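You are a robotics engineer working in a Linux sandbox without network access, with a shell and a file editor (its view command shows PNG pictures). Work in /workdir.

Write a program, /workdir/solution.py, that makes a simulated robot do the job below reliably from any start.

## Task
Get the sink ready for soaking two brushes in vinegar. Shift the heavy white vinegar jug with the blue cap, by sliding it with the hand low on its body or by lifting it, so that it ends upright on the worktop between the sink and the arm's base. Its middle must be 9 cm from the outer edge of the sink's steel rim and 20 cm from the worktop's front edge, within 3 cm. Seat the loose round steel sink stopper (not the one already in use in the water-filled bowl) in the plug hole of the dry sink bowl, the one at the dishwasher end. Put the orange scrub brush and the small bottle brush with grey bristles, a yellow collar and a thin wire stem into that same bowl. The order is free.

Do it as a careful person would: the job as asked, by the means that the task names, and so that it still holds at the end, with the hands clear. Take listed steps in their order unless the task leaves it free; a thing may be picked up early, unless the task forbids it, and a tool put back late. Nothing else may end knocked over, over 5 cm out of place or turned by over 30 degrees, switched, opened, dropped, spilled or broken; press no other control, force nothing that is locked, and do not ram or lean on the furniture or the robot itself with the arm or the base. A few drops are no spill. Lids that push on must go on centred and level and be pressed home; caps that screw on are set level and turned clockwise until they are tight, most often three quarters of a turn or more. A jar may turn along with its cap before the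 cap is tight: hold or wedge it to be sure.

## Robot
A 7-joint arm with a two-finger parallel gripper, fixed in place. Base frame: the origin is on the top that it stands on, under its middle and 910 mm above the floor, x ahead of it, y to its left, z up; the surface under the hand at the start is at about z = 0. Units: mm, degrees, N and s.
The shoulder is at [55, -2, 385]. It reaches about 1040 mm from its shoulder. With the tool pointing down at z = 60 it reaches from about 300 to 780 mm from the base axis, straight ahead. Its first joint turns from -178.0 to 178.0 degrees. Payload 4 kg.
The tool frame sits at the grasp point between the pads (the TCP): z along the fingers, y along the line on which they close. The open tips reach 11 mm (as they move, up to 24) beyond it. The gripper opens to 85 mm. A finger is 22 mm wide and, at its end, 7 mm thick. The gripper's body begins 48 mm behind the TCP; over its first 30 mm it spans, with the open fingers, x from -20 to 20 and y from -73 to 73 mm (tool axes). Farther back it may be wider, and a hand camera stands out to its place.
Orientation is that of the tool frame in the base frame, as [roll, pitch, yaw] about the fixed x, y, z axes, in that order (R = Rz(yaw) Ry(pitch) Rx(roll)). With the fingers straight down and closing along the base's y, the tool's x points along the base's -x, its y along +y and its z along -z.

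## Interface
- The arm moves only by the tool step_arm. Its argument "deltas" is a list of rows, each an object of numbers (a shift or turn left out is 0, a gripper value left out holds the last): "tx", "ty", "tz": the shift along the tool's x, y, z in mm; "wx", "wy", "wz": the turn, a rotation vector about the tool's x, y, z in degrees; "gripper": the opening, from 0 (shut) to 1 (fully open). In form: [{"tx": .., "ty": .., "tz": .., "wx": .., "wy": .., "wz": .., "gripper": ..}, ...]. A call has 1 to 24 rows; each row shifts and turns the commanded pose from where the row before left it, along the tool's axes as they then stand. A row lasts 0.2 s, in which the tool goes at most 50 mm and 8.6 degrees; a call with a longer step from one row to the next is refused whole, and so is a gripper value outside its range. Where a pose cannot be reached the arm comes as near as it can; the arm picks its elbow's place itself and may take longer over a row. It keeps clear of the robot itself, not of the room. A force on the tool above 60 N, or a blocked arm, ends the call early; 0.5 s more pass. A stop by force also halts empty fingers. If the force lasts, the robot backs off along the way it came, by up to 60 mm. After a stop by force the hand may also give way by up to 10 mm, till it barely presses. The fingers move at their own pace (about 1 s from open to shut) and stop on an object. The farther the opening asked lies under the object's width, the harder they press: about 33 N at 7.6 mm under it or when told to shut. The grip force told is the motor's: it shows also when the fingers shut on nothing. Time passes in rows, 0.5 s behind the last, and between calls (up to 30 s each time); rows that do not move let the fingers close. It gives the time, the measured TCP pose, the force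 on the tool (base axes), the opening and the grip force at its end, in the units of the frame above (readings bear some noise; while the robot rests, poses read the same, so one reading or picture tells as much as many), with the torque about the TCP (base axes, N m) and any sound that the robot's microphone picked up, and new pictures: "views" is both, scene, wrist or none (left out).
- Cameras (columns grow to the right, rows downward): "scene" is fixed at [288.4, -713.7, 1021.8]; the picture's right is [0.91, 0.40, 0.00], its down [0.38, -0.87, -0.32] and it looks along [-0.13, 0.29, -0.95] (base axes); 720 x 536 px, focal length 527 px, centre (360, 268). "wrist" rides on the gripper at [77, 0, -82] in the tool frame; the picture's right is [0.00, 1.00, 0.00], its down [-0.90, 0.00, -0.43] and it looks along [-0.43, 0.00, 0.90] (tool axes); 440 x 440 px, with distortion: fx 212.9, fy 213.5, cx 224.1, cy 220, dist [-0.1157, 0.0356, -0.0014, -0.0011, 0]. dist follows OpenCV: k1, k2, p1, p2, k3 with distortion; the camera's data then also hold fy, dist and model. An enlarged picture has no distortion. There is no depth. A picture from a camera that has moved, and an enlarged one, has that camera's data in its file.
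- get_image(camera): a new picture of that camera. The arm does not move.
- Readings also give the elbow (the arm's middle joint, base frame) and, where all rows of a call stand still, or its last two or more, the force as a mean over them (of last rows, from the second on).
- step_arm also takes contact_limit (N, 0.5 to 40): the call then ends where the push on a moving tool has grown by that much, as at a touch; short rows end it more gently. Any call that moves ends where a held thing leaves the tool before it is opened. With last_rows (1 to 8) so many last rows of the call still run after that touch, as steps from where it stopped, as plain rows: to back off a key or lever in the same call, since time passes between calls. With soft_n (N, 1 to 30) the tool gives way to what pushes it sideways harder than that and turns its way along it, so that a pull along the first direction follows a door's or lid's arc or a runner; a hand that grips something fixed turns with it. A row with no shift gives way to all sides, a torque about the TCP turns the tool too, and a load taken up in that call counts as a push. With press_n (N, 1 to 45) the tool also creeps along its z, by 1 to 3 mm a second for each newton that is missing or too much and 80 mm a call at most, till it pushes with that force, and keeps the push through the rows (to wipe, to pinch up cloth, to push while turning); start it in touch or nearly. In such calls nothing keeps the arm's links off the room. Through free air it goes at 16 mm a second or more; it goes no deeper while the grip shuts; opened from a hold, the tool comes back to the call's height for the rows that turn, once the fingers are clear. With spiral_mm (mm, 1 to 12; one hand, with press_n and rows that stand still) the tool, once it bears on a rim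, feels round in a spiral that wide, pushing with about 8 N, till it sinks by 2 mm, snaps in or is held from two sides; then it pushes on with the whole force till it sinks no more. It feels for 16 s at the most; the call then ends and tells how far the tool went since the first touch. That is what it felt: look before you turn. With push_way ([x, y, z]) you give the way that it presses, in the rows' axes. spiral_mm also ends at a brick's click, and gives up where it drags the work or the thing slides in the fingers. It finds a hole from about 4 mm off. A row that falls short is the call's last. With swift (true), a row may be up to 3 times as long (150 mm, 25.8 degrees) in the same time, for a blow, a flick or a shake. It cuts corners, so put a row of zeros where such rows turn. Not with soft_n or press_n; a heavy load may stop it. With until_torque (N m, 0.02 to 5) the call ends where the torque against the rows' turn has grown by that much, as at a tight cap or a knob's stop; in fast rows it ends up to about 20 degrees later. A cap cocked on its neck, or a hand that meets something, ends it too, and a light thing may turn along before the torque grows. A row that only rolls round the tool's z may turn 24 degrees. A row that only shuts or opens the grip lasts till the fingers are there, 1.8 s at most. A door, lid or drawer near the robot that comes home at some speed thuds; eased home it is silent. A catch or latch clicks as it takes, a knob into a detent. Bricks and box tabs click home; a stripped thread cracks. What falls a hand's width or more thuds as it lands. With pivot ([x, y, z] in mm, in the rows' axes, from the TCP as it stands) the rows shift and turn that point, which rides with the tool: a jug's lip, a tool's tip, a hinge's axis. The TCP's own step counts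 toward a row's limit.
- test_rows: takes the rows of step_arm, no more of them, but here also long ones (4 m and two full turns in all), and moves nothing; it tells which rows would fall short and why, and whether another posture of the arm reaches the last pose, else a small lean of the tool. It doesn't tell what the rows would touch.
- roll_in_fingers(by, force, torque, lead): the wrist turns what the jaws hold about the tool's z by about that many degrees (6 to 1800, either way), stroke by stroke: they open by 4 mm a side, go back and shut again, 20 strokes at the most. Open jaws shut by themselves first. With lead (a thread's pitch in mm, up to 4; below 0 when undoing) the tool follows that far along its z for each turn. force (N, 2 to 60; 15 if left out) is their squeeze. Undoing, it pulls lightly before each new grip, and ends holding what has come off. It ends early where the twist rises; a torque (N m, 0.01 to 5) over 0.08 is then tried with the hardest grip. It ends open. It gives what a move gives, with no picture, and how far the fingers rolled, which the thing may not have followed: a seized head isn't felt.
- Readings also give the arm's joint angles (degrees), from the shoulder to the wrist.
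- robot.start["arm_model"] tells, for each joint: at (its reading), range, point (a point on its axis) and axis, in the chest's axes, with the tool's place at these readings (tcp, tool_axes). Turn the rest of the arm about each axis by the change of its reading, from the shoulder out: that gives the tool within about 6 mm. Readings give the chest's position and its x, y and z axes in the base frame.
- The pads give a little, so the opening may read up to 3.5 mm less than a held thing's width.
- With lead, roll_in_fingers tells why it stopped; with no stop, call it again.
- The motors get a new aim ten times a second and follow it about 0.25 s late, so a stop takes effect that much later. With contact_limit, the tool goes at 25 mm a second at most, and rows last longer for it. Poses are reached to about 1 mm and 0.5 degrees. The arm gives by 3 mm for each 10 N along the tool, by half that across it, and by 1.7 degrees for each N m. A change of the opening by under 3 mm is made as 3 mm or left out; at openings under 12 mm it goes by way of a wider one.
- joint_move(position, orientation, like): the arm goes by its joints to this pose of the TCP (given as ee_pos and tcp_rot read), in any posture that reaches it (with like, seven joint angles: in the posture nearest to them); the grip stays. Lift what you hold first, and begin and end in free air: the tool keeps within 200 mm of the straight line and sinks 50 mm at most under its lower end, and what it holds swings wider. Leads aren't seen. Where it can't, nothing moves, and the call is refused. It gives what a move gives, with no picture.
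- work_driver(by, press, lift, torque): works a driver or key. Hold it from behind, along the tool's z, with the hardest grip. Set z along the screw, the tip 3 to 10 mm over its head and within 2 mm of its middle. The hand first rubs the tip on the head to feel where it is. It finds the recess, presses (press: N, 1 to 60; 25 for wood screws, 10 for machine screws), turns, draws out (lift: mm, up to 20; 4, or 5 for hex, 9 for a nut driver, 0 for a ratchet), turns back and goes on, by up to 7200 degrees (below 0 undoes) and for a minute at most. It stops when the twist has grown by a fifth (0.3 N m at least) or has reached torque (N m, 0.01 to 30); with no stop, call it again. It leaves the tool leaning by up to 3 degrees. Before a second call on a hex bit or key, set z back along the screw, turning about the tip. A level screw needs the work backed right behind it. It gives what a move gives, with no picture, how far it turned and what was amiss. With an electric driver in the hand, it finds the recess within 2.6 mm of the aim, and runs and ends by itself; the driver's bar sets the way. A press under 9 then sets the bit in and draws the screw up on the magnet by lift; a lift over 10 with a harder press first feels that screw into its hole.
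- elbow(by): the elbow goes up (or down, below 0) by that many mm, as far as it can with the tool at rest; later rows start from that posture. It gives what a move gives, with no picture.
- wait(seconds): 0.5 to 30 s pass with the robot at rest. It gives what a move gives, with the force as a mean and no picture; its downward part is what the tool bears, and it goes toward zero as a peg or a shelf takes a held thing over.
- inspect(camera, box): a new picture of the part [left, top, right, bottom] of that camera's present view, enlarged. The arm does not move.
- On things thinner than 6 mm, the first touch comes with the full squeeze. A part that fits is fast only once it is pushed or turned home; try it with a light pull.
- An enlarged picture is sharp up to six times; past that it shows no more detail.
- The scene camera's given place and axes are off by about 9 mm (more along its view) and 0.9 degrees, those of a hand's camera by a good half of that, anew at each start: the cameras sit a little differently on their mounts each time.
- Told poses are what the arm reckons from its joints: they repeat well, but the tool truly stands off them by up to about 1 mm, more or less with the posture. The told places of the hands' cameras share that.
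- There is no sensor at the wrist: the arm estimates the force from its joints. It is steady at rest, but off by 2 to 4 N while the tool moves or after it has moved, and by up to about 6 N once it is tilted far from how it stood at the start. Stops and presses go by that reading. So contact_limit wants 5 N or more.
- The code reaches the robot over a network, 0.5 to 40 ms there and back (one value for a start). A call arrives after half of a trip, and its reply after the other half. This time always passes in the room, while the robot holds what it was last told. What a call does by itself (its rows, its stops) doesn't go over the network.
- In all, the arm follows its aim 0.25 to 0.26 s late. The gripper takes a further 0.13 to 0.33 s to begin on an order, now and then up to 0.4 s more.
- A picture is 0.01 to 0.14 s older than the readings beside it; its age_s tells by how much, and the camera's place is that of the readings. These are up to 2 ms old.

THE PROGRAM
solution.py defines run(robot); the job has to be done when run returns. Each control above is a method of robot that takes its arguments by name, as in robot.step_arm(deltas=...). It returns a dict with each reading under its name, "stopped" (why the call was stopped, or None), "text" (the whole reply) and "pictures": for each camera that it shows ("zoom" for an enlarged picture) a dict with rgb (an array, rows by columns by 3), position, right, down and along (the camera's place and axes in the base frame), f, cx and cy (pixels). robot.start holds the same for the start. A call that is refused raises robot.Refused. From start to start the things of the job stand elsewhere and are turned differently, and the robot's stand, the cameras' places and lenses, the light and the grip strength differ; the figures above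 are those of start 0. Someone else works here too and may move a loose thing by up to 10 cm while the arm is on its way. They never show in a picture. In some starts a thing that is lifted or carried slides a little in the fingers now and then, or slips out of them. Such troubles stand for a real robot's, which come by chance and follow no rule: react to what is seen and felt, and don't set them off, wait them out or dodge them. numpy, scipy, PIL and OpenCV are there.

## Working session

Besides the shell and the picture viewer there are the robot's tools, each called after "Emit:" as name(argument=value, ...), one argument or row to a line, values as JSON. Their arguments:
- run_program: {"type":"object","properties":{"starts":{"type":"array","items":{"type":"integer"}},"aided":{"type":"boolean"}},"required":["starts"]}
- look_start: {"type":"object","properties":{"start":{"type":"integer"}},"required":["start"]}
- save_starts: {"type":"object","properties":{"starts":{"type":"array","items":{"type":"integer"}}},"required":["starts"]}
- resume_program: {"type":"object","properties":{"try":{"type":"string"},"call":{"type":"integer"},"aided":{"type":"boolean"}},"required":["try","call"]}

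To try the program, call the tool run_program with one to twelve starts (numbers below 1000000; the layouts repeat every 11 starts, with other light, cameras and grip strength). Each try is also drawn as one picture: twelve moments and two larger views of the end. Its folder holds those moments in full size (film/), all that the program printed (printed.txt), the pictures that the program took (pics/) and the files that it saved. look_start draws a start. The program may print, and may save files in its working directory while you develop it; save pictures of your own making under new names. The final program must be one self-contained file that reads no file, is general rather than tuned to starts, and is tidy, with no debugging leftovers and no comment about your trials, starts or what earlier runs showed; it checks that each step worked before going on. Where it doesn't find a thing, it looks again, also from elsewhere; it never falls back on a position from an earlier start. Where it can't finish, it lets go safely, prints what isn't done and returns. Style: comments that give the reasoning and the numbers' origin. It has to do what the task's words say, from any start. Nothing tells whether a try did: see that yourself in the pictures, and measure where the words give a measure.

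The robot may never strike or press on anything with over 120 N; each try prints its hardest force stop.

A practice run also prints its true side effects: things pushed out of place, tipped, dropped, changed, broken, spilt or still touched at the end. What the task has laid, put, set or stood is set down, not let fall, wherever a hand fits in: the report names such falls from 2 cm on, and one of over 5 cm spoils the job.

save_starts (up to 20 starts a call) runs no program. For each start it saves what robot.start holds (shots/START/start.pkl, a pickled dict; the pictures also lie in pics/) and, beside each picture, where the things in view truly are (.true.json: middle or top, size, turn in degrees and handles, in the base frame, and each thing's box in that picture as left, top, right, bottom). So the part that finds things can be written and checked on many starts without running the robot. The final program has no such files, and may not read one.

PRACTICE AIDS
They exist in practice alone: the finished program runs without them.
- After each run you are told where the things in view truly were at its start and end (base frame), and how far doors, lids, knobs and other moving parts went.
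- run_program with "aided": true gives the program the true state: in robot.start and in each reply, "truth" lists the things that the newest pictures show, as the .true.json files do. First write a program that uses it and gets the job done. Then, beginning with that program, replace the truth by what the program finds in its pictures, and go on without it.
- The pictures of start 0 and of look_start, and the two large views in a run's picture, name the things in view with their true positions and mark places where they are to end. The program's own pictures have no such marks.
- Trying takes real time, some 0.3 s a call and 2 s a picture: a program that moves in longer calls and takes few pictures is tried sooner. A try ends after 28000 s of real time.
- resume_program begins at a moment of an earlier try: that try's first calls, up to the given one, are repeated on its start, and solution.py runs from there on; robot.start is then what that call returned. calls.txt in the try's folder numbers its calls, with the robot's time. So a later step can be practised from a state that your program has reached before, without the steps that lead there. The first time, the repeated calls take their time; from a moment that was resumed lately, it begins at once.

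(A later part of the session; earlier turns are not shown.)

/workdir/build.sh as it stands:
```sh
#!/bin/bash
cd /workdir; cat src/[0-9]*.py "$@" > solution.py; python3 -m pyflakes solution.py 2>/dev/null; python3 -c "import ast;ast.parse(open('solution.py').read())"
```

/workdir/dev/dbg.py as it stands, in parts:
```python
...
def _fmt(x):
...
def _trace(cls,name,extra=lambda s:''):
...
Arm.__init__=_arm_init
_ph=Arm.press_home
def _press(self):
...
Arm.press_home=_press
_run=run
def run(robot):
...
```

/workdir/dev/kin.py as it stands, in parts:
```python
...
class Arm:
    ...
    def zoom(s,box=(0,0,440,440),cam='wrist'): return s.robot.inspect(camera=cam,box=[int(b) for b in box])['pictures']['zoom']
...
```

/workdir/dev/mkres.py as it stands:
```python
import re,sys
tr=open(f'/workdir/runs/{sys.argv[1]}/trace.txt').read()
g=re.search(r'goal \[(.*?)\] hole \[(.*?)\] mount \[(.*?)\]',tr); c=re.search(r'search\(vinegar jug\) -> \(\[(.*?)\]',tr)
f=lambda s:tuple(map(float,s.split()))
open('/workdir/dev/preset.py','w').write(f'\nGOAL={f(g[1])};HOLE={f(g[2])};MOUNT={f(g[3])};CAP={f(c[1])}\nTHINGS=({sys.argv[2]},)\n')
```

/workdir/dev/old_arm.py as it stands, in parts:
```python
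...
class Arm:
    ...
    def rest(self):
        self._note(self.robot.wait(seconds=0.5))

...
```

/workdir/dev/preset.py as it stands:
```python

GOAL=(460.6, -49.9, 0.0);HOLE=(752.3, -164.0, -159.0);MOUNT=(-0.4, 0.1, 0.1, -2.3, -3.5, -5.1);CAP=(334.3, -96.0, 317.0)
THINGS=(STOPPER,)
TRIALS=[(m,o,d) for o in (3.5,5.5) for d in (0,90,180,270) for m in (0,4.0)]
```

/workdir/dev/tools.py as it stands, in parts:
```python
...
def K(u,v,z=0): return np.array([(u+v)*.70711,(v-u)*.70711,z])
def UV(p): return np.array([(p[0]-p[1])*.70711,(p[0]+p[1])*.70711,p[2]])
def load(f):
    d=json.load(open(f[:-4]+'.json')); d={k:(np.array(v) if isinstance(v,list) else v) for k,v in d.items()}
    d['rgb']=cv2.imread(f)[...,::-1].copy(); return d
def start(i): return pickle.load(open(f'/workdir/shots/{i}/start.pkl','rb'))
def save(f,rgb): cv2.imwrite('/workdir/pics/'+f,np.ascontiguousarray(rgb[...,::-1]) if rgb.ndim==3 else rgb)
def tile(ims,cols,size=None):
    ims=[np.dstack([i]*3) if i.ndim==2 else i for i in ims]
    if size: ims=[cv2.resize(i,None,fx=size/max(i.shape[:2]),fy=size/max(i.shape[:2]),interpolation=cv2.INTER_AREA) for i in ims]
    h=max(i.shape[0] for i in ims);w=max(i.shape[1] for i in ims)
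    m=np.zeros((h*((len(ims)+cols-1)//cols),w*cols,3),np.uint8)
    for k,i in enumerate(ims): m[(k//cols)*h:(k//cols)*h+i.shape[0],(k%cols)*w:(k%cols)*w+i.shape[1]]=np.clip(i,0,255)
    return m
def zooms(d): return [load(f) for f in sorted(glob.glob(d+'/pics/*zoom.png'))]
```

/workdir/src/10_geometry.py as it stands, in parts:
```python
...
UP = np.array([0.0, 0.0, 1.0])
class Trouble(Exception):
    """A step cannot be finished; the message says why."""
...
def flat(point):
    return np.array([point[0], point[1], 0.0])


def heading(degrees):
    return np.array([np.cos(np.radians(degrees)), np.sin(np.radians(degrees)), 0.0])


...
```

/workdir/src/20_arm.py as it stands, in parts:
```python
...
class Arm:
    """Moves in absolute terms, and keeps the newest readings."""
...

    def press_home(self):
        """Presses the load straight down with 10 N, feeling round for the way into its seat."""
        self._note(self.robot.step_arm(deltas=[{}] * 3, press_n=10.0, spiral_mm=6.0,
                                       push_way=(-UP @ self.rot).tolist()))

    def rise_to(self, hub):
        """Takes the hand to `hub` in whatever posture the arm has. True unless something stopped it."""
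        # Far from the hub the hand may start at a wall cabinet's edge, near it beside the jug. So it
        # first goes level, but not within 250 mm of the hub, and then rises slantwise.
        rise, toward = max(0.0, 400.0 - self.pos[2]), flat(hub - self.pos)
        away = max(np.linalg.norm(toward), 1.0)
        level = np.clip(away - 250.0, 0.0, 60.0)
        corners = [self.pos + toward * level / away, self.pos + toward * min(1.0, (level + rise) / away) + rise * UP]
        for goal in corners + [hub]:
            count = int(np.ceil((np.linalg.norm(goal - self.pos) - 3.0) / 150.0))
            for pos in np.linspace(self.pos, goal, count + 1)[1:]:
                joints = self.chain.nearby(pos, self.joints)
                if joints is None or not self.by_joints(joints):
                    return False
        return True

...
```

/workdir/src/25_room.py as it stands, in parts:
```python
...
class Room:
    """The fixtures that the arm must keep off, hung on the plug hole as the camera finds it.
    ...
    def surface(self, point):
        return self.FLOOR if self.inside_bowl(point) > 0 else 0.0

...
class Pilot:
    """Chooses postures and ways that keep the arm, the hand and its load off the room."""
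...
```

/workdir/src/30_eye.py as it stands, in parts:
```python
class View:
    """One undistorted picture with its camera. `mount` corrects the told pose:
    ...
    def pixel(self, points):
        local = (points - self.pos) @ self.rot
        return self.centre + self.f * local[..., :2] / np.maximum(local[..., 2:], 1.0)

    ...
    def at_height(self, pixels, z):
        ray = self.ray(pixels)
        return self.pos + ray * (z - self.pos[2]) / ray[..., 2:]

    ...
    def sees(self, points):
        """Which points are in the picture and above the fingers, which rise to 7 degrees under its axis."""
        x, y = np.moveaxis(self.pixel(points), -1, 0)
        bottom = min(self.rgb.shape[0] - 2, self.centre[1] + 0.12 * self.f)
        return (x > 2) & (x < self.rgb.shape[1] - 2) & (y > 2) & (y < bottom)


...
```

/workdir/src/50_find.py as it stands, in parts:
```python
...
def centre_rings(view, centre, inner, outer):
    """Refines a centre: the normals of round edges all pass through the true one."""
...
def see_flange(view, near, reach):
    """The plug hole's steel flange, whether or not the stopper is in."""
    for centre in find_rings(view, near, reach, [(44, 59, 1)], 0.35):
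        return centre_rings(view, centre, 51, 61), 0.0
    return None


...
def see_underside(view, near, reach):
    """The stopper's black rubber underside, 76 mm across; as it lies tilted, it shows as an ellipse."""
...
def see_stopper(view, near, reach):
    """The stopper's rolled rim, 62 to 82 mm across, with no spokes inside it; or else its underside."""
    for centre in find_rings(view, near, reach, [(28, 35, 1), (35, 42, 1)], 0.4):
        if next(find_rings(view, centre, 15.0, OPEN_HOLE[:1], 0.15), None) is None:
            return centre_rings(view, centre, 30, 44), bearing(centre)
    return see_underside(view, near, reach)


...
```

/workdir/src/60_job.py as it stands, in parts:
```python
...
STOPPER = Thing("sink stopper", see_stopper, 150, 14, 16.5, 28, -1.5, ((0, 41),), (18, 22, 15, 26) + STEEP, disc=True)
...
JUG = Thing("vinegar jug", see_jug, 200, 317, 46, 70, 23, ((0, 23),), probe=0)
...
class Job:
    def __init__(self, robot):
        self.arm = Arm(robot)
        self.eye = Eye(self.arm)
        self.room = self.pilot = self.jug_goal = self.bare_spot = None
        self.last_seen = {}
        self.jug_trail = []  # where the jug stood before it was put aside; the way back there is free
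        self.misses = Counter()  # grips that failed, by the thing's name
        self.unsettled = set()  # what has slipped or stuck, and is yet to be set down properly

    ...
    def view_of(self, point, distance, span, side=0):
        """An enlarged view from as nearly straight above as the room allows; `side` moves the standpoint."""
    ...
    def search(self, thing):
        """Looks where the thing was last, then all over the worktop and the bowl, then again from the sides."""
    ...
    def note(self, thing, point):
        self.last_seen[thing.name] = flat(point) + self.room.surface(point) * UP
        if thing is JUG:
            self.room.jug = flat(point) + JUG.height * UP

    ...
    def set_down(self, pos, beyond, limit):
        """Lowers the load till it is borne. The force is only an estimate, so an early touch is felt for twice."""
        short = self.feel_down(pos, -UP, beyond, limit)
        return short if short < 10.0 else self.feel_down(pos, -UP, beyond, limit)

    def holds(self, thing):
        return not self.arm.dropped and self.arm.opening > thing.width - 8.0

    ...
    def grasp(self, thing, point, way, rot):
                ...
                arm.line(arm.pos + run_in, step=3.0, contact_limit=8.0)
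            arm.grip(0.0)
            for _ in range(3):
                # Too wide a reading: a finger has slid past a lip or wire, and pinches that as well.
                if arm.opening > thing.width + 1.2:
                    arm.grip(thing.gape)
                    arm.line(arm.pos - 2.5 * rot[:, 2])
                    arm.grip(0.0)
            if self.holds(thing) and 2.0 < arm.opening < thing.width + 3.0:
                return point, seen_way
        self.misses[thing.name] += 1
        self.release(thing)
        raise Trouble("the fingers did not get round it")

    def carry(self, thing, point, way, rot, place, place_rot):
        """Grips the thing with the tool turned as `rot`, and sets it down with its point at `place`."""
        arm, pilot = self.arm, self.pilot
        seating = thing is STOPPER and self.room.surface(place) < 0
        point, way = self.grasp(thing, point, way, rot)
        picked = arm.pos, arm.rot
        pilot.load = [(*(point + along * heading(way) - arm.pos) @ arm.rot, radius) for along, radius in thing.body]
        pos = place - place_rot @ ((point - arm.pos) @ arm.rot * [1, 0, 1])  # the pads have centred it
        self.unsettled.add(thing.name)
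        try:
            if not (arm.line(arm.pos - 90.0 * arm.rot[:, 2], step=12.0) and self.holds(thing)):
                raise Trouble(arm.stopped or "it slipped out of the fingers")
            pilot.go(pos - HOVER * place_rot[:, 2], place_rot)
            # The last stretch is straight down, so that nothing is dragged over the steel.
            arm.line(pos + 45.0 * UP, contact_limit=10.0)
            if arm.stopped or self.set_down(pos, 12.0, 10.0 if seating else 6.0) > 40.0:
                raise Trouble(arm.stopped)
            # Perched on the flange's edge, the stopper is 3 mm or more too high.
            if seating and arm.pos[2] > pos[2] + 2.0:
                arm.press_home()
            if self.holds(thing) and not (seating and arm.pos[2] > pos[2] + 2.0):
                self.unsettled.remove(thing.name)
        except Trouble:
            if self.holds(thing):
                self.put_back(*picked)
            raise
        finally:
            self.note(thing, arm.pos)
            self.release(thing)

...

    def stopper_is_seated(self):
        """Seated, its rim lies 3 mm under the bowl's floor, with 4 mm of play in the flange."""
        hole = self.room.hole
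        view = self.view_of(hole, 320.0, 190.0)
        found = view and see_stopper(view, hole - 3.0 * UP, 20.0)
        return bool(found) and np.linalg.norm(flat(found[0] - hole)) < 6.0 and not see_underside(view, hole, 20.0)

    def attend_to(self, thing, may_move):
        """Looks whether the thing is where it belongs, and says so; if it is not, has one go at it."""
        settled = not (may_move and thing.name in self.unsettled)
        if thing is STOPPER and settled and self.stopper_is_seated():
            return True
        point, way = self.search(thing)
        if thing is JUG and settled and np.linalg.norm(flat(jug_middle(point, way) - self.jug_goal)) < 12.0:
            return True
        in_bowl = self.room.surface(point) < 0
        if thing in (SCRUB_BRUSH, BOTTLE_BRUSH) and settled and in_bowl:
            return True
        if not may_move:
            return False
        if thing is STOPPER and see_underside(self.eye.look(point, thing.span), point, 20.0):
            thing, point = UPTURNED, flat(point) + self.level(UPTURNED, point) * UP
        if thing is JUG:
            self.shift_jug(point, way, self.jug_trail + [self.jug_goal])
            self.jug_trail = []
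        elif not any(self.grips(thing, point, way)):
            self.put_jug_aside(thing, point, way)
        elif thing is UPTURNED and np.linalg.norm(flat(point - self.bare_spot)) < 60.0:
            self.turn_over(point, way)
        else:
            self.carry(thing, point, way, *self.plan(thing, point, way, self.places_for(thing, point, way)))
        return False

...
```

Emit:
resume_program(
  try="042_start120",
  call=53,
  aided=true,
)

```text
start 120: the program ran to its end; ended at 526 s after 266 calls; force stops 0; side effects: none; picture: runs/043_start120/film.png
truly, at the start (base frame, mm): cleaning vinegar jug middle [151.0, -314.0, 157.0], turned -146.0 degrees; sink-side worktop top [293.0, -364.0, 0.0], turned 135.0 degrees; sink stopper middle [139.0, -603.0, 14.0], turned 135.0 degrees; right plug hole top [416.0, -650.0, -176.0], turned 135.0 degrees; bottle brush middle [45.0, -542.0, 15.0], turned 126.0 degrees; right sink bowl top [411.0, -672.0, -159.0], turned 135.0 degrees; scrub brush middle [25.0, -584.0, 27.0], turned 135.0 degrees; vinegar jug cap middle [171.0, -305.0, 309.0], turned -146.0 degrees; big plastic cup middle [280.0, -175.0, 142.0], turned 180.0 degrees; big plastic cup middle [280.0, -175.0, 122.0], turned 112.0 degrees; big plastic cup middle [280.0, -175.0, 103.0], turned 135.0 degrees; crumpled plastic wrap middle [101.0, -476.0, 19.0]; pull-down spray head middle [401.0, -726.0, 198.0], slid to -0.0 (shut 0.0, open 60.0); rinse aid cap middle [-36.0, -573.0, 121.0], turned 135.0 degrees; dish brush middle [11.0, -680.0, 123.0], turned -45.0 degrees
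truly, at the end (base frame, mm): cleaning vinegar jug middle [151.0, -314.0, 157.0], turned -146.0 degrees; sink-side worktop top [293.0, -364.0, 0.0], turned 135.0 degrees; sink stopper middle [413.0, -653.0, -159.0], turned 158.0 degrees; right plug hole top [416.0, -650.0, -176.0], turned 135.0 degrees; bottle brush middle [45.0, -542.0, 15.0], turned 126.0 degrees; right sink bowl top [411.0, -672.0, -159.0], turned 135.0 degrees; scrub brush middle [25.0, -584.0, 27.0], turned 135.0 degrees; pot brush middle [346.0, -613.0, -140.0], turned -123.0 degrees; pull-down spray head middle [401.0, -726.0, 198.0], slid to -0.0 (shut 0.0, open 60.0); soap dispenser pump middle [134.0, -738.0, 62.0], slid to -0.0 (shut 0.0, open 14.0); crumpled plastic wrap middle [101.0, -476.0, 19.0]; foam sponge middle [114.0, -787.0, 26.0]; plastic cleaning pick middle [43.0, -664.0, 20.0], turned 127.0 degrees; spout brush middle [69.0, -731.0, 106.0], turned -47.0 degrees; tea infuser middle [33.0, -670.0, 24.0], turned 45.0 degrees; straw brush middle [33.0, -721.0, 89.0], turned -47.0 degrees
truly, parts that move: pull-down spray head slides from 0 (shut) to 60 (open) mm: -0 at the start, -0 to -0 on the way, -0 at the end; soap dispenser pump slides from 0 (shut) to 14 (open) mm: -0 at the start, -0 to -0 on the way, -0 at the end
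```

```bash
cd /workdir; cat runs/043_start120/seat.txt
```

```text
mode 0 off 3.5 dir 0: short 2.8 after 2.8 F[-0.1  0.7  2.7] -> ([5.6, 0.0, -158.0], 12)
mode 4.0 off 3.5 dir 0: short 0.6 after 0.5 F[-2.9  0.5  7.5] -> ([4.9, 0.7, -159.0], 11)
mode 0 off 3.5 dir 90: short -0.1 after -0.1 F[ 0.9 -1.2  2.6] -> ([1.4, 2.9, -162.0], 0)
mode 4.0 off 3.5 dir 90: short 3.7 after 3.7 F[-1.3 -1.4  6.4] -> ([2.8, 1.5, -160.0], 9)
mode 0 off 3.5 dir 180: short 0.3 after 0.3 F[-0.4  0.7  2.8] -> ([2.1, -0.7, -162.0], 0)
mode 4.0 off 3.5 dir 180: short 1.1 after 1.0 F[-0.5  1.3  8.7] -> ([2.8, 1.5, -162.0], 0)
mode 0 off 3.5 dir 270: short 8.5 after 8.5 F[0.  0.7 1.7] -> ([2.1, -2.1, -159.0], 9)
mode 4.0 off 3.5 dir 270: short 1.9 after 0.8 F[0.9 3.3 6.1] -> ([2.1, -2.1, -159.0], 9)
mode 0 off 5.5 dir 0: short 4.0 after 4.0 F[-0.2 -0.9  1.2] -> ([6.3, -0.7, -158.0], 12)
mode 4.0 off 5.5 dir 0: short 0.9 after 0.9 F[-1.6  1.1  7.3] -> ([5.6, 0.0, -159.0], 11)
mode 0 off 5.5 dir 90: short 0.5 after 0.5 F[ 0.1 -3.3  0.6] -> ([2.1, 2.2, -162.0], 0)
mode 4.0 off 5.5 dir 90: short 8.9 after 8.8 F[-2.5  0.   7.4] -> ([2.1, 6.4, -159.0], 12)
mode 0 off 5.5 dir 180: short -0.3 after -0.3 F[1.  0.6 1. ] -> ([-2.1, 2.2, -162.0], 0)
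mode 4.0 off 5.5 dir 180: short 8.2 after 1.3 F[-0.5  0.9  8.9] -> ([-2.1, 0.7, -162.0], 0)
mode 0 off 5.5 dir 270: short 8.5 after 8.5 F[-0.3 -1.1  1.6] -> ([2.8, -5.6, -158.0], 14)
mode 4.0 off 5.5 dir 270: short 2.6 after -0.4 F[0.1 4.  7.6] -> ([-0.0, -4.2, -159.0], 10)
```

```bash
cd /workdir/dev; cat > t34.py <<'E'
from tools import *
d='../runs/043_start120'
fs=sorted(glob.glob(d+'/pics/*zoom.png')); print(len(fs),[f.split('/')[-1][:3] for f in fs])
L=open(d+'/seat.txt').read().splitlines()
lab=['first']+[l.split('->')[1] for l in L]
ims=[]
for k in range(0,12):
    im=load(fs[2*k+1])['rgb'].copy(); im=cv2.resize(im,(390,390)); cv2.putText(im,lab[k],(3,18),0,0.5,(255,255,0),1); ims.append(im)
save('seat1.png',tile(ims,4))
E
python3 t34.py
```

```text
32 ['074', '076', '093', '095', '113', '115', '132', '134', '151', '153', '169', '171', '188', '190', '206', '208', '224', '226', '242', '244', '260', '262', '277', '279', '295', '298', '312', '315', '331', '333', '348', '350']
```

View /workdir/pics/seat1.png

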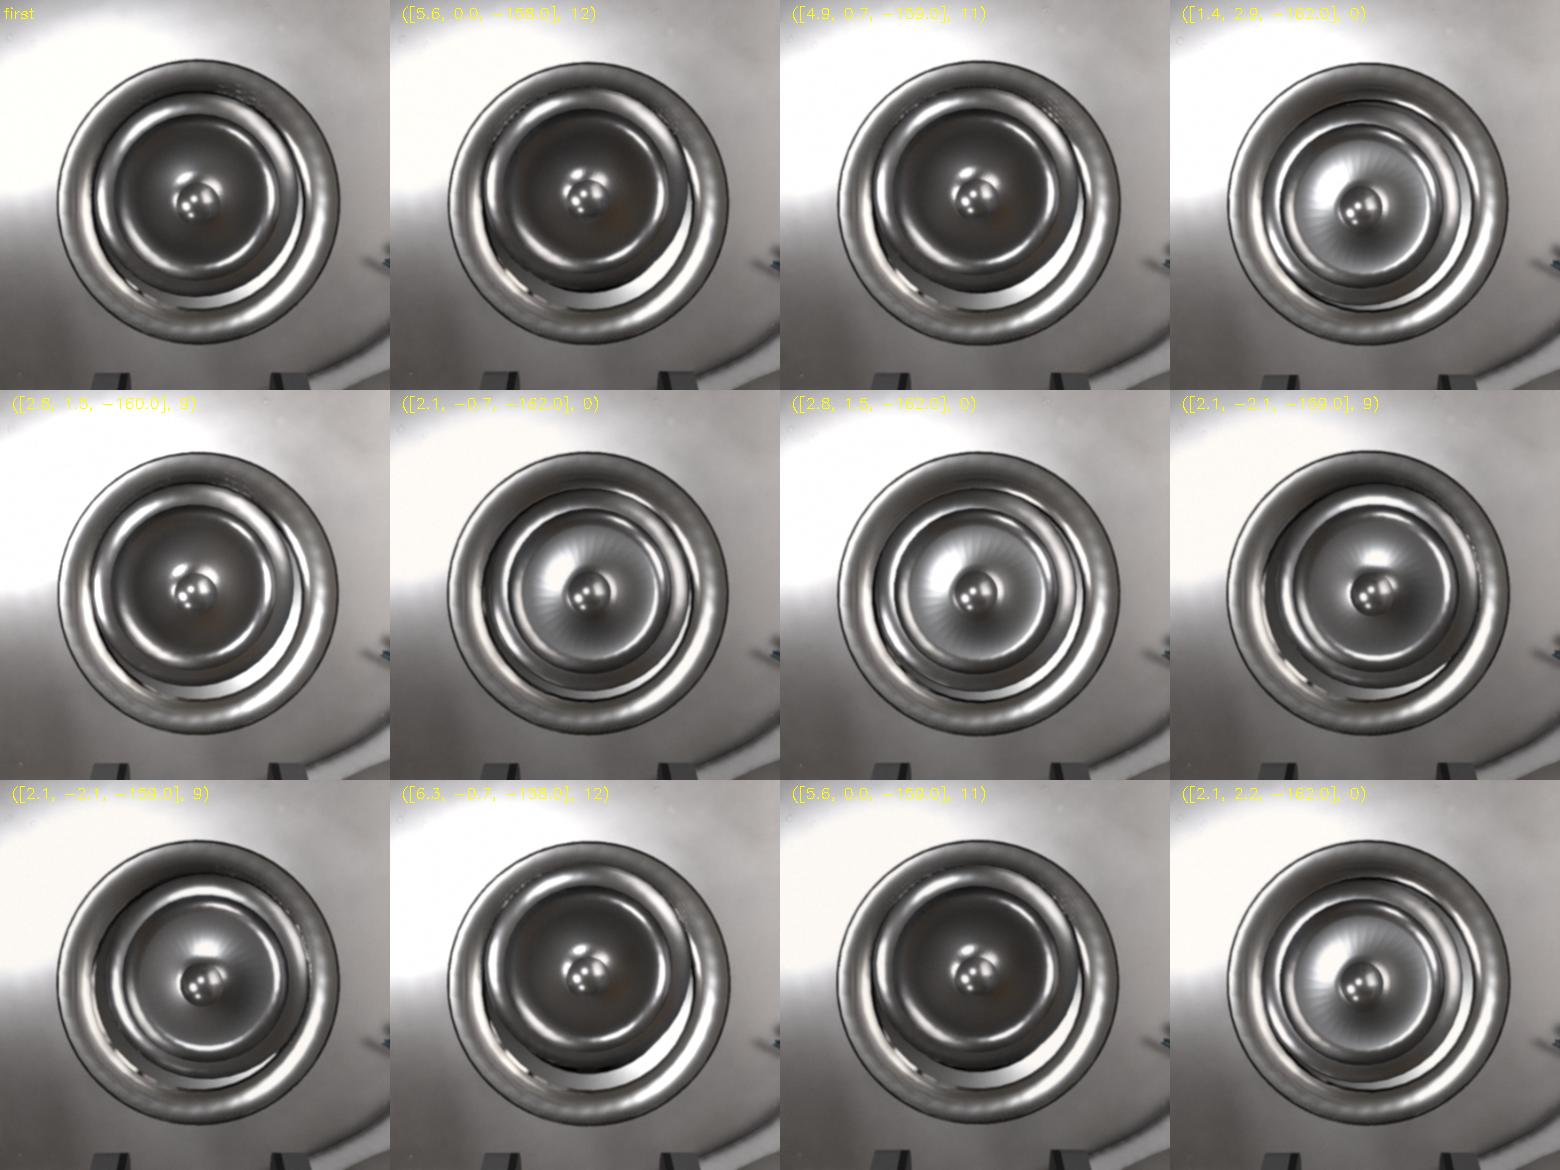

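```bash
cd /workdir/dev; cat > t35.py <<'E'
from tools import *
import re
d='../runs/043_start120'
fs=sorted(glob.glob(d+'/pics/*zoom.png'))
L=open(d+'/seat.txt').read().splitlines()
lab=['first']+[l.split('->')[1] for l in L]
M=np.array([-0.4,0.1,0.1,-2.3,-3.5,-5.1]); H=K(753.8,-165.5,-159)
def meas(v):
    fl=see_flange(v,H,20.)
    s=see_stopper(v,H-3*UP,20.)
    if not fl or not s: return 'none'
    a=centre_rings(v,s[0],26,38); kb=centre_rings(v,v.at_height(v.pixel(a),-150.),6,10)
    f=fl[0]
    return f'fl{UV(f-H)[:2]} rim{UV(s[0]-f)[:2]} rim2{UV(a-f)[:2]} |{np.linalg.norm(flat(a-f)):.1f}| knob-rim{UV(kb-a)[:2]} ray{UV(H-v.pos)}'
for k in range(16):
    print(lab[k]); 
    for j in (0,1): print('     ',meas(View(load(fs[2*k+j]),M)))
E
python3 t35.py
```

```text
first
      fl[-0.5  3.6] rim[ 2.5 -0.9] rim2[ 1.8 -1.7] |2.5| knob-rim[1.5 1.3] ray[ -26.3  -99.7 -262. ]
      fl[-1.2  1.1] rim[3.1 0.3] rim2[3.1 0. ] |3.1| knob-rim[-0.6 -0.4] ray[  -4.9   -1.8 -261.7]
 ([5.6, 0.0, -158.0], 12)
      fl[-0.4  3.6] rim[ 4.5 -2.1] rim2[ 4.4 -3.5] |5.7| knob-rim[1.3 2.3] ray[ -26.5  -99.9 -262. ]
      fl[-1.1  1.3] rim[ 6.1 -0.4] rim2[ 6.  -0.6] |6.0| knob-rim[0.7 0.2] ray[  -5.8   -2.1 -261.4]
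 ([4.9, 0.7, -159.0], 11)
      fl[-0.4  3.5] rim[ 4.5 -1.9] rim2[ 4.  -2.9] |4.9| knob-rim[1.5 2.4] ray[ -26.3  -99.6 -261.8]
      fl[-1.   1.3] rim[ 5.9 -0. ] rim2[ 5.7 -0.3] |5.7| knob-rim[-0.  -1.6] ray[  -5.1   -0.8 -261.8]
 ([1.4, 2.9, -162.0], 0)
      fl[-0.4  3.8] rim[0.9 1.3] rim2[0.8 2.3] |2.4| knob-rim[0.5 0.5] ray[ -25.7 -101.  -262. ]
      fl[-1.3  1. ] rim[0.9 2.2] rim2[1.2 2.6] |2.9| knob-rim[ 0.3 -1. ] ray[  -5.1   -1.5 -261.6]
 ([2.8, 1.5, -160.0], 9)
      fl[-0.3  4. ] rim[ 3.  -0.3] rim2[ 2.4 -1.2] |2.7| knob-rim[1.1 0.4] ray[ -26.6 -100.5 -261.9]
      fl[-0.7  1.5] rim[4.  1.6] rim2[3.8 1.3] |4.0| knob-rim[ 0.1 -0.2] ray[  -5.8   -1.8 -261.7]
 ([2.1, -0.7, -162.0], 0)
      fl[-0.3  3.4] rim[ 1.8 -1.3] rim2[ 1.8 -1.2] |2.1| knob-rim[0.4 0.5] ray[ -26.  -100.4 -261.7]
      fl[-1.3  1.1] rim[ 1.7 -0.5] rim2[ 2.1 -1.1] |2.4| knob-rim[ 0.4 -0.9] ray[  -5.8   -2.  -261.2]
 ([2.8, 1.5, -162.0], 0)
      fl[-0.7  3.8] rim[ 2.1 -0.1] rim2[2.2 0.4] |2.3| knob-rim[0.3 0.5] ray[ -26.3  -99.8 -262.3]
      fl[-0.9  1.3] rim[1.8 0.6] rim2[2.4 0.5] |2.4| knob-rim[ 0.4 -0.7] ray[  -5.1   -1.5 -262.1]
 ([2.1, -2.1, -159.0], 9)
      fl[-0.4  3.5] rim[ 1.7 -4.7] rim2[ 1.7 -5.4] |5.7| knob-rim[0.5 2.1] ray[ -26.2  -99.8 -261.2]
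      fl[-0.7  1.3] rim[ 2.2 -3.4] rim2[ 2.3 -3.7] |4.4| knob-rim[-0.9  0.6] ray[  -5.5   -2.  -261.3]
 ([2.1, -2.1, -159.0], 9)
      fl[-0.4  3.5] rim[ 1.5 -4.3] rim2[ 1.4 -5. ] |5.2| knob-rim[0.3 2.3] ray[ -26.9 -100.5 -262.3]
      fl[-1.1  1.3] rim[ 2.1 -3.3] rim2[ 2.1 -3.5] |4.1| knob-rim[-0.9  0.6] ray[  -5.9   -1.4 -261.8]
 ([6.3, -0.7, -158.0], 12)
      fl[-0.4  3.6] rim[ 5.3 -2.9] rim2[ 5.2 -3.8] |6.4| knob-rim[1.4 3. ] ray[ -26.3 -100.2 -261.9]
      fl[-0.7  1.5] rim[ 7.2 -1. ] rim2[ 7.  -1.3] |7.1| knob-rim[-0.1 -1.2] ray[  -5.4   -1.9 -261.8]
 ([5.6, 0.0, -159.0], 11)
      fl[-0.5  3.5] rim[ 4.4 -2.2] rim2[ 3.9 -3. ] |4.9| knob-rim[2.2 2.6] ray[ -25.9 -100.3 -262.7]
      fl[-0.9  1.2] rim[ 6.5 -0.6] rim2[ 6.3 -0.7] |6.3| knob-rim[ 0.2 -1.4] ray[  -5.5   -1.6 -262.2]
 ([2.1, 2.2, -162.0], 0)
      fl[-0.2  3.1] rim[1.5 1.4] rim2[1.7 2.4] |2.9| knob-rim[0.5 0.5] ray[ -26.2 -100.1 -262.8]
      fl[-0.9  1.2] rim[1.4 2. ] rim2[1.9 2.2] |2.9| knob-rim[ 0.3 -0.9] ray[  -4.8   -2.1 -261.8]
 ([2.1, 6.4, -159.0], 12)
      fl[-0.1  3.2] rim[1.4 2.9] rim2[1.2 1.9] |2.2| knob-rim[0.2 1.7] ray[ -26.6 -100.2 -261.8]
      fl[-1.1  1.2] rim[2.3 6.9] rim2[1.9 7.4] |7.7| knob-rim[ 0.1 -1.8] ray[  -6.    -1.6 -261.8]
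 ([-2.1, 2.2, -162.0], 0)
      fl[-0.5  3.1] rim[-2.1  0.6] rim2[-3.   1.5] |3.3| knob-rim[0.5 0.5] ray[ -26.4  -99.7 -263.6]
      fl[-0.7  1.2] rim[-2.4  1.5] rim2[-2.7  1.7] |3.2| knob-rim[ 0.4 -1.1] ray[  -5.7   -2.3 -261.7]
 ([-2.1, 0.7, -162.0], 0)
      fl[-0.6  3.5] rim[-1.7 -0.5] rim2[-2.3 -0.2] |2.3| knob-rim[0.5 0.4] ray[ -26.1  -99.2 -261.3]
      fl[-0.7  1.3] rim[-1.6  0.3] rim2[-2.   0.1] |2.0| knob-rim[ 0.5 -0.9] ray[  -5.6   -1.8 -261.6]
 ([2.8, -5.6, -158.0], 14)
      fl[-0.4  3.3] rim[ 1.8 -8.9] rim2[ 1.8 -9.8] |10.0| knob-rim[0.7 3.7] ray[ -25.4  -99.7 -261.8]
      fl[-0.9  1.3] rim[ 2.9 -7. ] rim2[ 2.9 -7.2] |7.8| knob-rim[0. 2.] ray[  -6.1   -2.1 -262.5]
```

```bash
cd /workdir/dev; cat > t36.py <<'E'
from tools import *
import re
T={100:(417,-650),101:(416,-650),102:(418,-652),103:(417,-652),104:(414,-650),105:(418,-650),106:(417,-651),107:(416,-651),108:(417,-652),109:(417,-652),110:(415,-652),111:(417,-650),112:(417,-650),113:(417,-650),114:(416,-651),115:(416,-649),116:(417,-650),117:(416,-652),118:(418,-651),119:(416,-650),120:(418,-652),121:(418,-650),122:(416,-650)}
E=[]
for d in sorted(glob.glob('../runs/04[12]_*')):
    s=int(d.split('start')[1]); tr=open(d+'/trace.txt').read()
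    g=re.search(r'hole \[(.*?)\] mount \[(.*?)\]',tr); H=K(*map(float,g[1].split())); M=np.array(list(map(float,g[2].split())))
    best=None
    for f in sorted(glob.glob(d+'/pics/*zoom.png')):
        j=json.load(open(f[:-4]+'.json')); p=np.array(j['position'])
        if abs(np.linalg.norm(p-H)-320)<25 or abs(np.linalg.norm(p-H)-380)<12:
            v=View(load(f),M)
            if not v.sees(H): continue
            st=see_stopper(v,H-2*UP,20.); fl=see_flange(v,H,20.)
            if st and fl: best=(UV(st[0]-fl[0])[:2],UV(fl[0]-H)[:2],UV(H-v.pos))
    t=UV(np.r_[np.array(T[s])-[416,-650],0.])[:2]
    e=t+[753.8,-165.5]-UV(H)[:2]
    if s not in (104,106,110,117,120): E.append(e)
    print(s,'truth',t,'seen',best and (best[0],round(np.linalg.norm(best[0]),1),best[1],best[2]),'vs aim',e)
print(np.mean(E,0),np.std(E,0))
E
python3 t36.py
```

```text
100 truth [0.7 0.7] seen (array([-0.2,  0.6]), np.float64(0.7), array([-0.1,  0.1]), array([  39.7,  -11.6, -317.5])) vs aim [0.6 0.1]
101 truth [0. 0.] seen (array([-0.3,  0.1]), np.float64(0.3), array([-0.2, -0.2]), array([  40.2,   -7.6, -327.8])) vs aim [ 0.4 -0.1]
102 truth [2.8 0. ] seen (array([1.1, 0.4]), np.float64(1.2), array([ 0.1, -0.5]), array([  38.7,   -7.9, -310.5])) vs aim [ 3.  -1.1]
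103 truth [ 2.1 -0.7] seen (array([ 1.2, -0.3]), np.float64(1.2), array([-0.,  0.]), array([  43.9,  -13.3, -333.2])) vs aim [ 1.7 -0.7]
104 truth [-1.4 -1.4] seen (array([-1.3, -0.8]), np.float64(1.5), array([0. , 0.1]), array([  42.6,   -6.5, -322.2])) vs aim [-2.2 -0.8]
105 truth [1.4 1.4] seen (array([0. , 1.2]), np.float64(1.2), array([ 1.1, -0.5]), array([  43. ,  -13.2, -319.4])) vs aim [ 2.7 -0.9]
106 truth [1.4 0. ] seen (array([0.7, 0.9]), np.float64(1.2), array([ 1., -0.]), array([  42.6,   -6.4, -314.4])) vs aim [ 1.9 -0.8]
107 truth [ 0.7 -0.7] seen (array([-0.1, -0. ]), np.float64(0.1), array([0.9, 1.2]), array([  40.1,   -7.9, -312. ])) vs aim [-0.7 -0.4]
108 truth [ 2.1 -0.7] seen (array([1.5, 0.2]), np.float64(1.5), array([2.2, 0.1]), array([  45.4,  -14.2, -326.4])) vs aim [ 4.6 -0.8]
109 truth [ 2.1 -0.7] seen (array([ 1.3, -0.1]), np.float64(1.3), array([-0.6,  0.1]), array([  40.5,   -4.1, -314.1])) vs aim [ 2.7 -1. ]
110 truth [ 0.7 -2.1] seen (array([ 0.1, -1.4]), np.float64(1.4), array([-0.1, -0. ]), array([  46.4,   -2.7, -316.8])) vs aim [0.1 0.9]
111 truth [0.7 0.7] seen (array([-0. ,  0.8]), np.float64(0.8), array([ 0.1, -0.1]), array([  46. ,   -8.2, -307.8])) vs aim [1.3 0. ]
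112 truth [0.7 0.7] seen (array([-0.2,  0.5]), np.float64(0.5), array([-0.1, -0.1]), array([  43.4,   -6.8, -320.3])) vs aim [0.5 0.1]
113 truth [0.7 0.7] seen (array([-0.4,  1. ]), np.float64(1.1), array([ 0.1, -0. ]), array([  41.2,   -9.2, -315.6])) vs aim [-0.2  0.3]
114 truth [ 0.7 -0.7] seen (array([ 0.2, -0.5]), np.float64(0.5), array([-0.4, -0.1]), array([  46.8,   -3.6, -304.8])) vs aim [ 1.1 -0.1]
115 truth [-0.7  0.7] seen (array([-1.4,  0.5]), np.float64(1.5), array([0.3, 0.2]), array([  37.6,  -11.4, -308.2])) vs aim [-0.4 -0.2]
116 truth [0.7 0.7] seen (array([-0.3,  0.4]), np.float64(0.5), array([-0. ,  0.2]), array([  31.5,  -15.8, -310.1])) vs aim [0.5 0. ]
117 truth [ 1.4 -1.4] seen (array([ 1. , -0.9]), np.float64(1.4), array([-0.5, -0.3]), array([  40.7,   -3.5, -320.9])) vs aim [-0.3 -0.2]
118 truth [2.1 0.7] seen (array([0.6, 0.9]), np.float64(1.1), array([0. , 0.6]), array([  40.7,  -12.4, -311.9])) vs aim [ 3.5 -0.2]
119 truth [0. 0.] seen (array([0. , 0.2]), np.float64(0.2), array([0.6, 0.2]), array([  41.1,   -7.7, -326.4])) vs aim [-0.2 -0.8]
120 truth [2.8 0. ] seen (array([2.6, 0.5]), np.float64(2.7), array([-0. , -0.3]), array([  37.2,  -11.6, -322.5])) vs aim [ 4.3 -1.5]
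121 truth [1.4 1.4] seen (array([0.3, 1.4]), np.float64(1.4), array([-0.5,  0.3]), array([  45.2,   -9.5, -319.8])) vs aim [1. 0.]
122 truth [0. 0.] seen (array([-0.5,  0.4]), np.float64(0.6), array([ 0.1, -0.4]), array([  49.9,  -14.5, -322.3])) vs aim [ 1.7 -1. ]
[ 1.3 -0.4] [1.4 0.4]
```

```bash
cd /workdir/dev; cat > t37.py <<'E'
from tools import *
import re
T={100:(417,-650),101:(416,-650),102:(418,-652),103:(417,-652),104:(414,-650),105:(418,-650),106:(417,-651),107:(416,-651),108:(417,-652),109:(417,-652),110:(415,-652),111:(417,-650),112:(417,-650),113:(417,-650),114:(416,-651),115:(416,-649),116:(417,-650),117:(416,-652),118:(418,-651),119:(416,-650),120:(418,-652),121:(418,-650),122:(416,-650)}
S={1:(179,-548),2:(201,-530),3:(139,-603),4:(194,-522),5:(174,-543),6:(187,-531),7:(139,-603),8:(139,-603),9:(194,-534),10:(139,-603),0:(139,-603)}
f=lambda s:np.array(list(map(float,s.split())))
for d in sorted(glob.glob('../runs/04[12]_*')):
    s=int(d.split('start')[1]); tr=open(d+'/trace.txt').read()
    H=f(re.search(r'hole \[(.*?)\]',tr)[1]); pl=re.search(r'plan\(sink stopper\) -> \(hand\((-?\d+),(\d+).*hand\((-?\d+)',tr); fa,fb=int(pl[1])+45,int(pl[3])+45
    aim=f(re.search(r'take_aim\(sink stopper\) -> \(\[(.*?)\]',tr)[1]); fd=re.findall(r'feel_down\(\[(.*?)\]\) -> (\S+)',tr); sh=f(re.search(r'shut w\S+ at \[(.*?)\]',tr)[1])
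    true0=UV(np.r_[S[s%11],14.]); a=heading(fa); b=heading(fb)
    t=UV(np.r_[T[s],0.])
    print(s,'facing',fa-45,'aim err x %.1f'%((aim-true0)@a),'hole err x %.1f'%((H-[754.2,-165.6,-159])@b),'slide %.1f'%((sh-f(fd[0][0]))@a),'short',fd[0][1],fd[1][1],'end x %.1f'%((t-[754.2,-165.6,0])@b),'resid %.1f'%((t-H*[1,1,0])@b+(aim-true0)@a), '*'*(s in (104,106,110,117,120)))
E
python3 t37.py
```

```text
100 facing -87 aim err x -0.5 hole err x -0.4 slide 0.9 short -0.5 -0.4 end x 0.1 resid 0.1 
101 facing -55 aim err x -0.3 hole err x -0.8 slide 0.1 short -0.1 -0.3 end x -0.4 resid 0.0 
102 facing -77 aim err x -0.1 hole err x -0.9 slide 1.7 short -0.5 -0.4 end x 2.3 resid 3.1 
103 facing -25 aim err x -0.6 hole err x -0.0 slide 1.0 short -0.3 -0.7 end x 1.8 resid 1.2 
104 facing -42 aim err x -0.5 hole err x 0.5 slide 0.6 short -0.0 3.1 end x -1.5 resid -2.5 *
105 facing -56 aim err x -1.1 hole err x -2.1 slide 1.0 short -0.1 -0.4 end x 0.7 resid 1.7 
106 facing -77 aim err x -0.5 hole err x -1.1 slide 0.3 short -0.2 2.2 end x 0.9 resid 1.5 *
107 facing -77 aim err x 2.1 hole err x 1.0 slide -0.0 short -0.0 -0.3 end x 0.4 resid 1.5 
108 facing -40 aim err x -3.5 hole err x -2.9 slide 0.4 short -0.5 -0.8 end x 1.8 resid 1.2 
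109 facing -77 aim err x -0.5 hole err x -1.1 slide 2.0 short -0.8 -0.6 end x 1.8 resid 2.4 
110 facing -77 aim err x 1.0 hole err x 1.0 slide 0.2 short 0.2 7.3 end x 0.9 resid 0.9 *
111 facing -87 aim err x -0.8 hole err x -1.1 slide 0.4 short -0.2 -0.2 end x 0.1 resid 0.4 
112 facing -55 aim err x 1.4 hole err x -0.3 slide 0.3 short -0.2 -0.5 end x 0.1 resid 1.8 
113 facing -77 aim err x 0.9 hole err x 0.3 slide 0.0 short -0.3 0.4 end x 0.0 resid 0.6 
114 facing -25 aim err x -0.8 hole err x -0.7 slide 0.2 short -0.0 -0.3 end x 0.4 resid 0.3 
115 facing -42 aim err x 0.4 hole err x -0.9 slide 0.6 short -0.7 -0.6 end x -1.3 resid 0.0 
116 facing -56 aim err x 0.7 hole err x -0.3 slide -0.1 short -0.5 -0.5 end x 0.1 resid 1.2 
117 facing -77 aim err x 1.7 hole err x 1.6 slide -0.1 short 0.6 5.3 end x 1.3 resid 1.5 *
118 facing -77 aim err x -1.4 hole err x -2.0 slide 1.0 short -0.9 -0.4 end x 1.4 resid 2.0 
119 facing -40 aim err x 0.8 hole err x -0.4 slide 0.5 short -0.3 0.8 end x -0.4 resid 0.7 
120 facing -77 aim err x -1.3 hole err x -2.3 slide 1.7 short -1.2 1.8 end x 2.3 resid 3.2 *
121 facing -77 aim err x 0.1 hole err x -0.4 slide 0.3 short -0.3 -0.1 end x 0.5 resid 1.1 
122 facing -87 aim err x -1.9 hole err x -2.3 slide 0.2 short -1.2 -0.7 end x -0.4 resid -0.1 
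```

```bash
cd /workdir; python3 - <<'E'
p='src/20_arm.py'; s=open(p).read()
s=s.replace(s[s.index("    def press_home(self"):s.index("    def rise_to(self")],"")
open(p,'w').write(s)
p='src/60_job.py'; s=open(p).read()
s=s.replace('''            if self.holds(thing) and 2.0 < arm.opening < thing.width + 3.0:
                return point, seen_way
''','''            if self.holds(thing) and 2.0 < arm.opening < thing.width + 3.0:
                return point + flat(arm.pos - pos), seen_way  # fingers that skid as they land take it along
''')
s=s.replace('''        seating = thing is STOPPER and self.room.surface(place) < 0
''','')
s=s.replace('''            if arm.stopped or self.set_down(pos, 12.0, 10.0 if seating else 6.0) > 40.0:
                raise Trouble(arm.stopped)
            # Perched on the flange's edge, the stopper is 3 mm or more too high.
            if seating and arm.pos[2] > pos[2] + 2.0:
                arm.press_home()
            if self.holds(thing) and not (seating and arm.pos[2] > pos[2] + 2.0):
''','''            if arm.stopped or self.set_down(pos, 12.0, 10.0 if thing is STOPPER else 6.0) > 40.0:
                raise Trouble(arm.stopped)
            if self.holds(thing):
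''')
s=s.replace("# what has slipped or stuck, and is yet","# what has slipped, and is yet")
old=s[s.index("    def stopper_is_seated(self"):s.index("    def attend_to(self")]
new='''    def stopper_is_seated(self):
        """Compares its rim with the flange in one view from above, which is good to half a millimetre.

        It has 3 mm of play in its seat. Any farther off, it catches on the lip and hangs askew, and the
        hand hardly feels that, since the knob pivots between the pads.
        """
        hole = self.room.hole
        view = self.view_of(hole, 320.0, 190.0)
        flange = view and see_flange(view, hole, 20.0)
        rim = flange and see_stopper(view, hole - 2.0 * UP, 20.0)
        if not rim or see_underside(view, hole, 20.0):
            return False
        off = flat(rim[0] - flange[0])
        # The aim is mended by half of that, 3 mm at most; tipping on the lip accounts for the rest.
        self.room.hole = hole - off * 3.0 / max(np.linalg.norm(off), 6.0)
        return np.linalg.norm(off) < 2.0

'''
s=s.replace(old,new)
open(p,'w').write(s)
p='dev/dbg.py'; s=open(p).read()
s=s.replace(s[s.index("_ph=Arm.press_home"):s.index("_run=run")],"_trace(Job,'stopper_is_seated',lambda s:f'aim {_fmt(s.room.hole)}')\n")
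open(p,'w').write(s)
E
cat > dev/seat.py <<'E'

def run(robot):
    pics={c:robot.get_image(camera=c)["pictures"][c] for c in ("wrist","scene")}
    robot.start["pictures"]=pics
    job=Job(robot); arm=job.arm
    job.room=room=Room(K(*HOLE),-45.0); job.pilot=Pilot(job.arm,room); job.eye.mount=np.array(MOUNT)
    job.jug_goal=K(*GOAL); job.bare_spot=job.jug_goal+np.array([35.0,60.0,0.0])@room.axes
    job.note(JUG,K(*CAP)); out=[]
    def truth():
        t=robot.get_image(camera='wrist')['truth']; t=t['things'] if isinstance(t,dict) else t
        for x in t:
            if 'stopper' in str(x.get('name','')) : return (UV(np.array(x['centre'],float))-[754.2,-165.6,0]).round(1).tolist(),x.get('tilt')
    try:
      job.note(STOPPER,K(754,-165,-161))
      for off,d,keep in TRIALS:
        room.hole=K(*HOLE)+off*heading(-45+d)
        job.unsettled.add(STOPPER.name)
        line=f'off {off} dir {d} keep {keep}:'
        for n in range(8):
            try: done=job.attend_to(STOPPER,True)
            except Trouble as e: done=False; line+=f' !{e}'
            if n==0 and not keep: room.hole=K(*HOLE)
            if done: break
            line+=f' {truth()}'
        out.append(line+f' => {done}')
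    finally:
        open('seat.txt','w').write('\n'.join(out)+'\n'); open('trace.txt','w').write('\n'.join(_log)+'\n')
E
python3 dev/mkres.py 042_start120 STOPPER; echo "TRIALS=[(o,d,k) for o,k in ((4,1),(6,0),(7,1)) for d in (0,90,180,270)]" >> dev/preset.py; ./build.sh dev/dbg.py dev/preset.py dev/seat.py
```

```text
(no output)
```

Emit:
resume_program(
  try="042_start120",
  call=53,
  aided=true,
)

```text
start 120: the program ran to its end; ended at 2040 s after 1200 calls; force stops 0; side effects: none; picture: runs/044_start120/film.png
truly, at the start (base frame, mm): cleaning vinegar jug middle [151.0, -314.0, 157.0], turned -146.0 degrees; sink-side worktop top [293.0, -364.0, 0.0], turned 135.0 degrees; sink stopper middle [139.0, -603.0, 14.0], turned 135.0 degrees; right plug hole top [416.0, -650.0, -176.0], turned 135.0 degrees; bottle brush middle [45.0, -542.0, 15.0], turned 126.0 degrees; right sink bowl top [411.0, -672.0, -159.0], turned 135.0 degrees; scrub brush middle [25.0, -584.0, 27.0], turned 135.0 degrees; vinegar jug cap middle [171.0, -305.0, 309.0], turned -146.0 degrees; big plastic cup middle [280.0, -175.0, 142.0], turned 180.0 degrees; big plastic cup middle [280.0, -175.0, 122.0], turned 112.0 degrees; big plastic cup middle [280.0, -175.0, 103.0], turned 135.0 degrees; crumpled plastic wrap middle [101.0, -476.0, 19.0]; pull-down spray head middle [401.0, -726.0, 198.0], slid to -0.0 (shut 0.0, open 60.0); rinse aid cap middle [-36.0, -573.0, 121.0], turned 135.0 degrees; dish brush middle [11.0, -680.0, 123.0], turned -45.0 degrees
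truly, at the end (base frame, mm): cleaning vinegar jug middle [151.0, -314.0, 157.0], turned -146.0 degrees; sink-side worktop top [293.0, -364.0, 0.0], turned 135.0 degrees; sink stopper middle [417.0, -650.0, -162.0], turned 157.0 degrees; right plug hole top [416.0, -650.0, -176.0], turned 135.0 degrees; bottle brush middle [45.0, -542.0, 15.0], turned 126.0 degrees; right sink bowl top [411.0, -672.0, -159.0], turned 135.0 degrees; scrub brush middle [25.0, -584.0, 27.0], turned 135.0 degrees; pull-down spray head middle [401.0, -726.0, 198.0], slid to -0.0 (shut 0.0, open 60.0); pot brush middle [346.0, -613.0, -140.0], turned -123.0 degrees; soap dispenser pump middle [134.0, -738.0, 62.0], slid to -0.0 (shut 0.0, open 14.0); crumpled plastic wrap middle [101.0, -476.0, 19.0]; foam sponge middle [114.0, -787.0, 26.0]; spout brush middle [69.0, -731.0, 106.0], turned -47.0 degrees; plastic cleaning pick middle [43.0, -664.0, 20.0], turned 127.0 degrees; straw brush middle [33.0, -721.0, 89.0], turned -47.0 degrees; golf ball middle [8.0, -617.0, 39.0], turned 135.0 degrees
truly, parts that move: pull-down spray head slides from 0 (shut) to 60 (open) mm: -0 at the start, -0 to -0 on the way, -0 at the end; soap dispenser pump slides from 0 (shut) to 14 (open) mm: -0 at the start, -0 to -0 on the way, -0 at the end
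```

```bash
cd /workdir; cat runs/044_start120/seat.txt
```

```text
off 4 dir 0 keep 1: ([3.1, 0.8, -160.0], 8) ([2.4, 1.6, -160.0], 8) ([1.0, 0.1, -162.0], 0) => True
off 4 dir 90 keep 1: ([-1.8, 5.8, -159.0], 12) ([3.8, 3.0, -159.0], 11) ([1.7, 2.3, -162.0], 0) ([-1.1, -0.6, -162.0], 0) => True
off 4 dir 180 keep 1: ([-6.1, 1.6, -159.0], 12) ([-3.2, 0.1, -162.0], 0) ([2.4, 0.1, -162.0], 0) ([-2.5, -0.6, -162.0], 0) ([-1.1, 0.8, -162.0], 0) => True
off 4 dir 270 keep 1: ([-1.1, -2.0, -162.0], 0) => True
off 6 dir 0 keep 0: ([3.8, 1.6, -159.0], 11) ([-1.8, 1.6, -162.0], 0) => True
off 6 dir 90 keep 0: ([-0.4, 7.2, -158.0], 14) ([4.5, -2.0, -159.0], 12) ([-1.8, -1.3, -162.0], 0) => True
off 6 dir 180 keep 0: ([-7.5, 1.6, -158.0], 13) ([5.9, -0.6, -158.0], 12) ([2.4, 0.1, -162.0], 0) ([-2.5, 0.8, -162.0], 0) ([-1.8, 0.1, -162.0], 0) => True
off 6 dir 270 keep 0: ([-1.1, -4.8, -159.0], 12) ([4.5, 0.8, -159.0], 10) ([-2.5, 3.7, -159.0], 9) ([2.4, 1.6, -160.0], 8) ([-1.1, 0.8, -162.0], 0) => True
off 7 dir 0 keep 1: ([6.7, 1.6, -158.0], 14) ([4.5, 0.8, -159.0], 11) ([3.1, 0.8, -162.0], 0) ([-0.4, 0.1, -162.0], 0) => True
off 7 dir 90 keep 1: ([-0.4, 7.2, -158.0], 14) ([3.1, 5.1, -158.0], 12) ([1.0, 3.0, -160.0], 9) ([2.4, 1.6, -162.0], 0) ([-3.2, 0.1, -160.0], 8) ([-1.1, -0.6, -162.0], 0) => True
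off 7 dir 180 keep 1: ([-6.1, 1.6, -159.0], 12) ([-2.5, 0.8, -160.0], 8) ([-3.2, 0.1, -162.0], 0) ([3.8, -1.3, -159.0], 10) ([-5.4, 0.8, -159.0], 11) ([1.0, -1.3, -162.0], 0) => True
off 7 dir 270 keep 1: ([0.3, -4.8, -159.0], 12) ([2.4, -4.1, -159.0], 12) ([-2.5, -2.0, -162.0], 0) ([0.3, 0.8, -162.0], 0) => True
```

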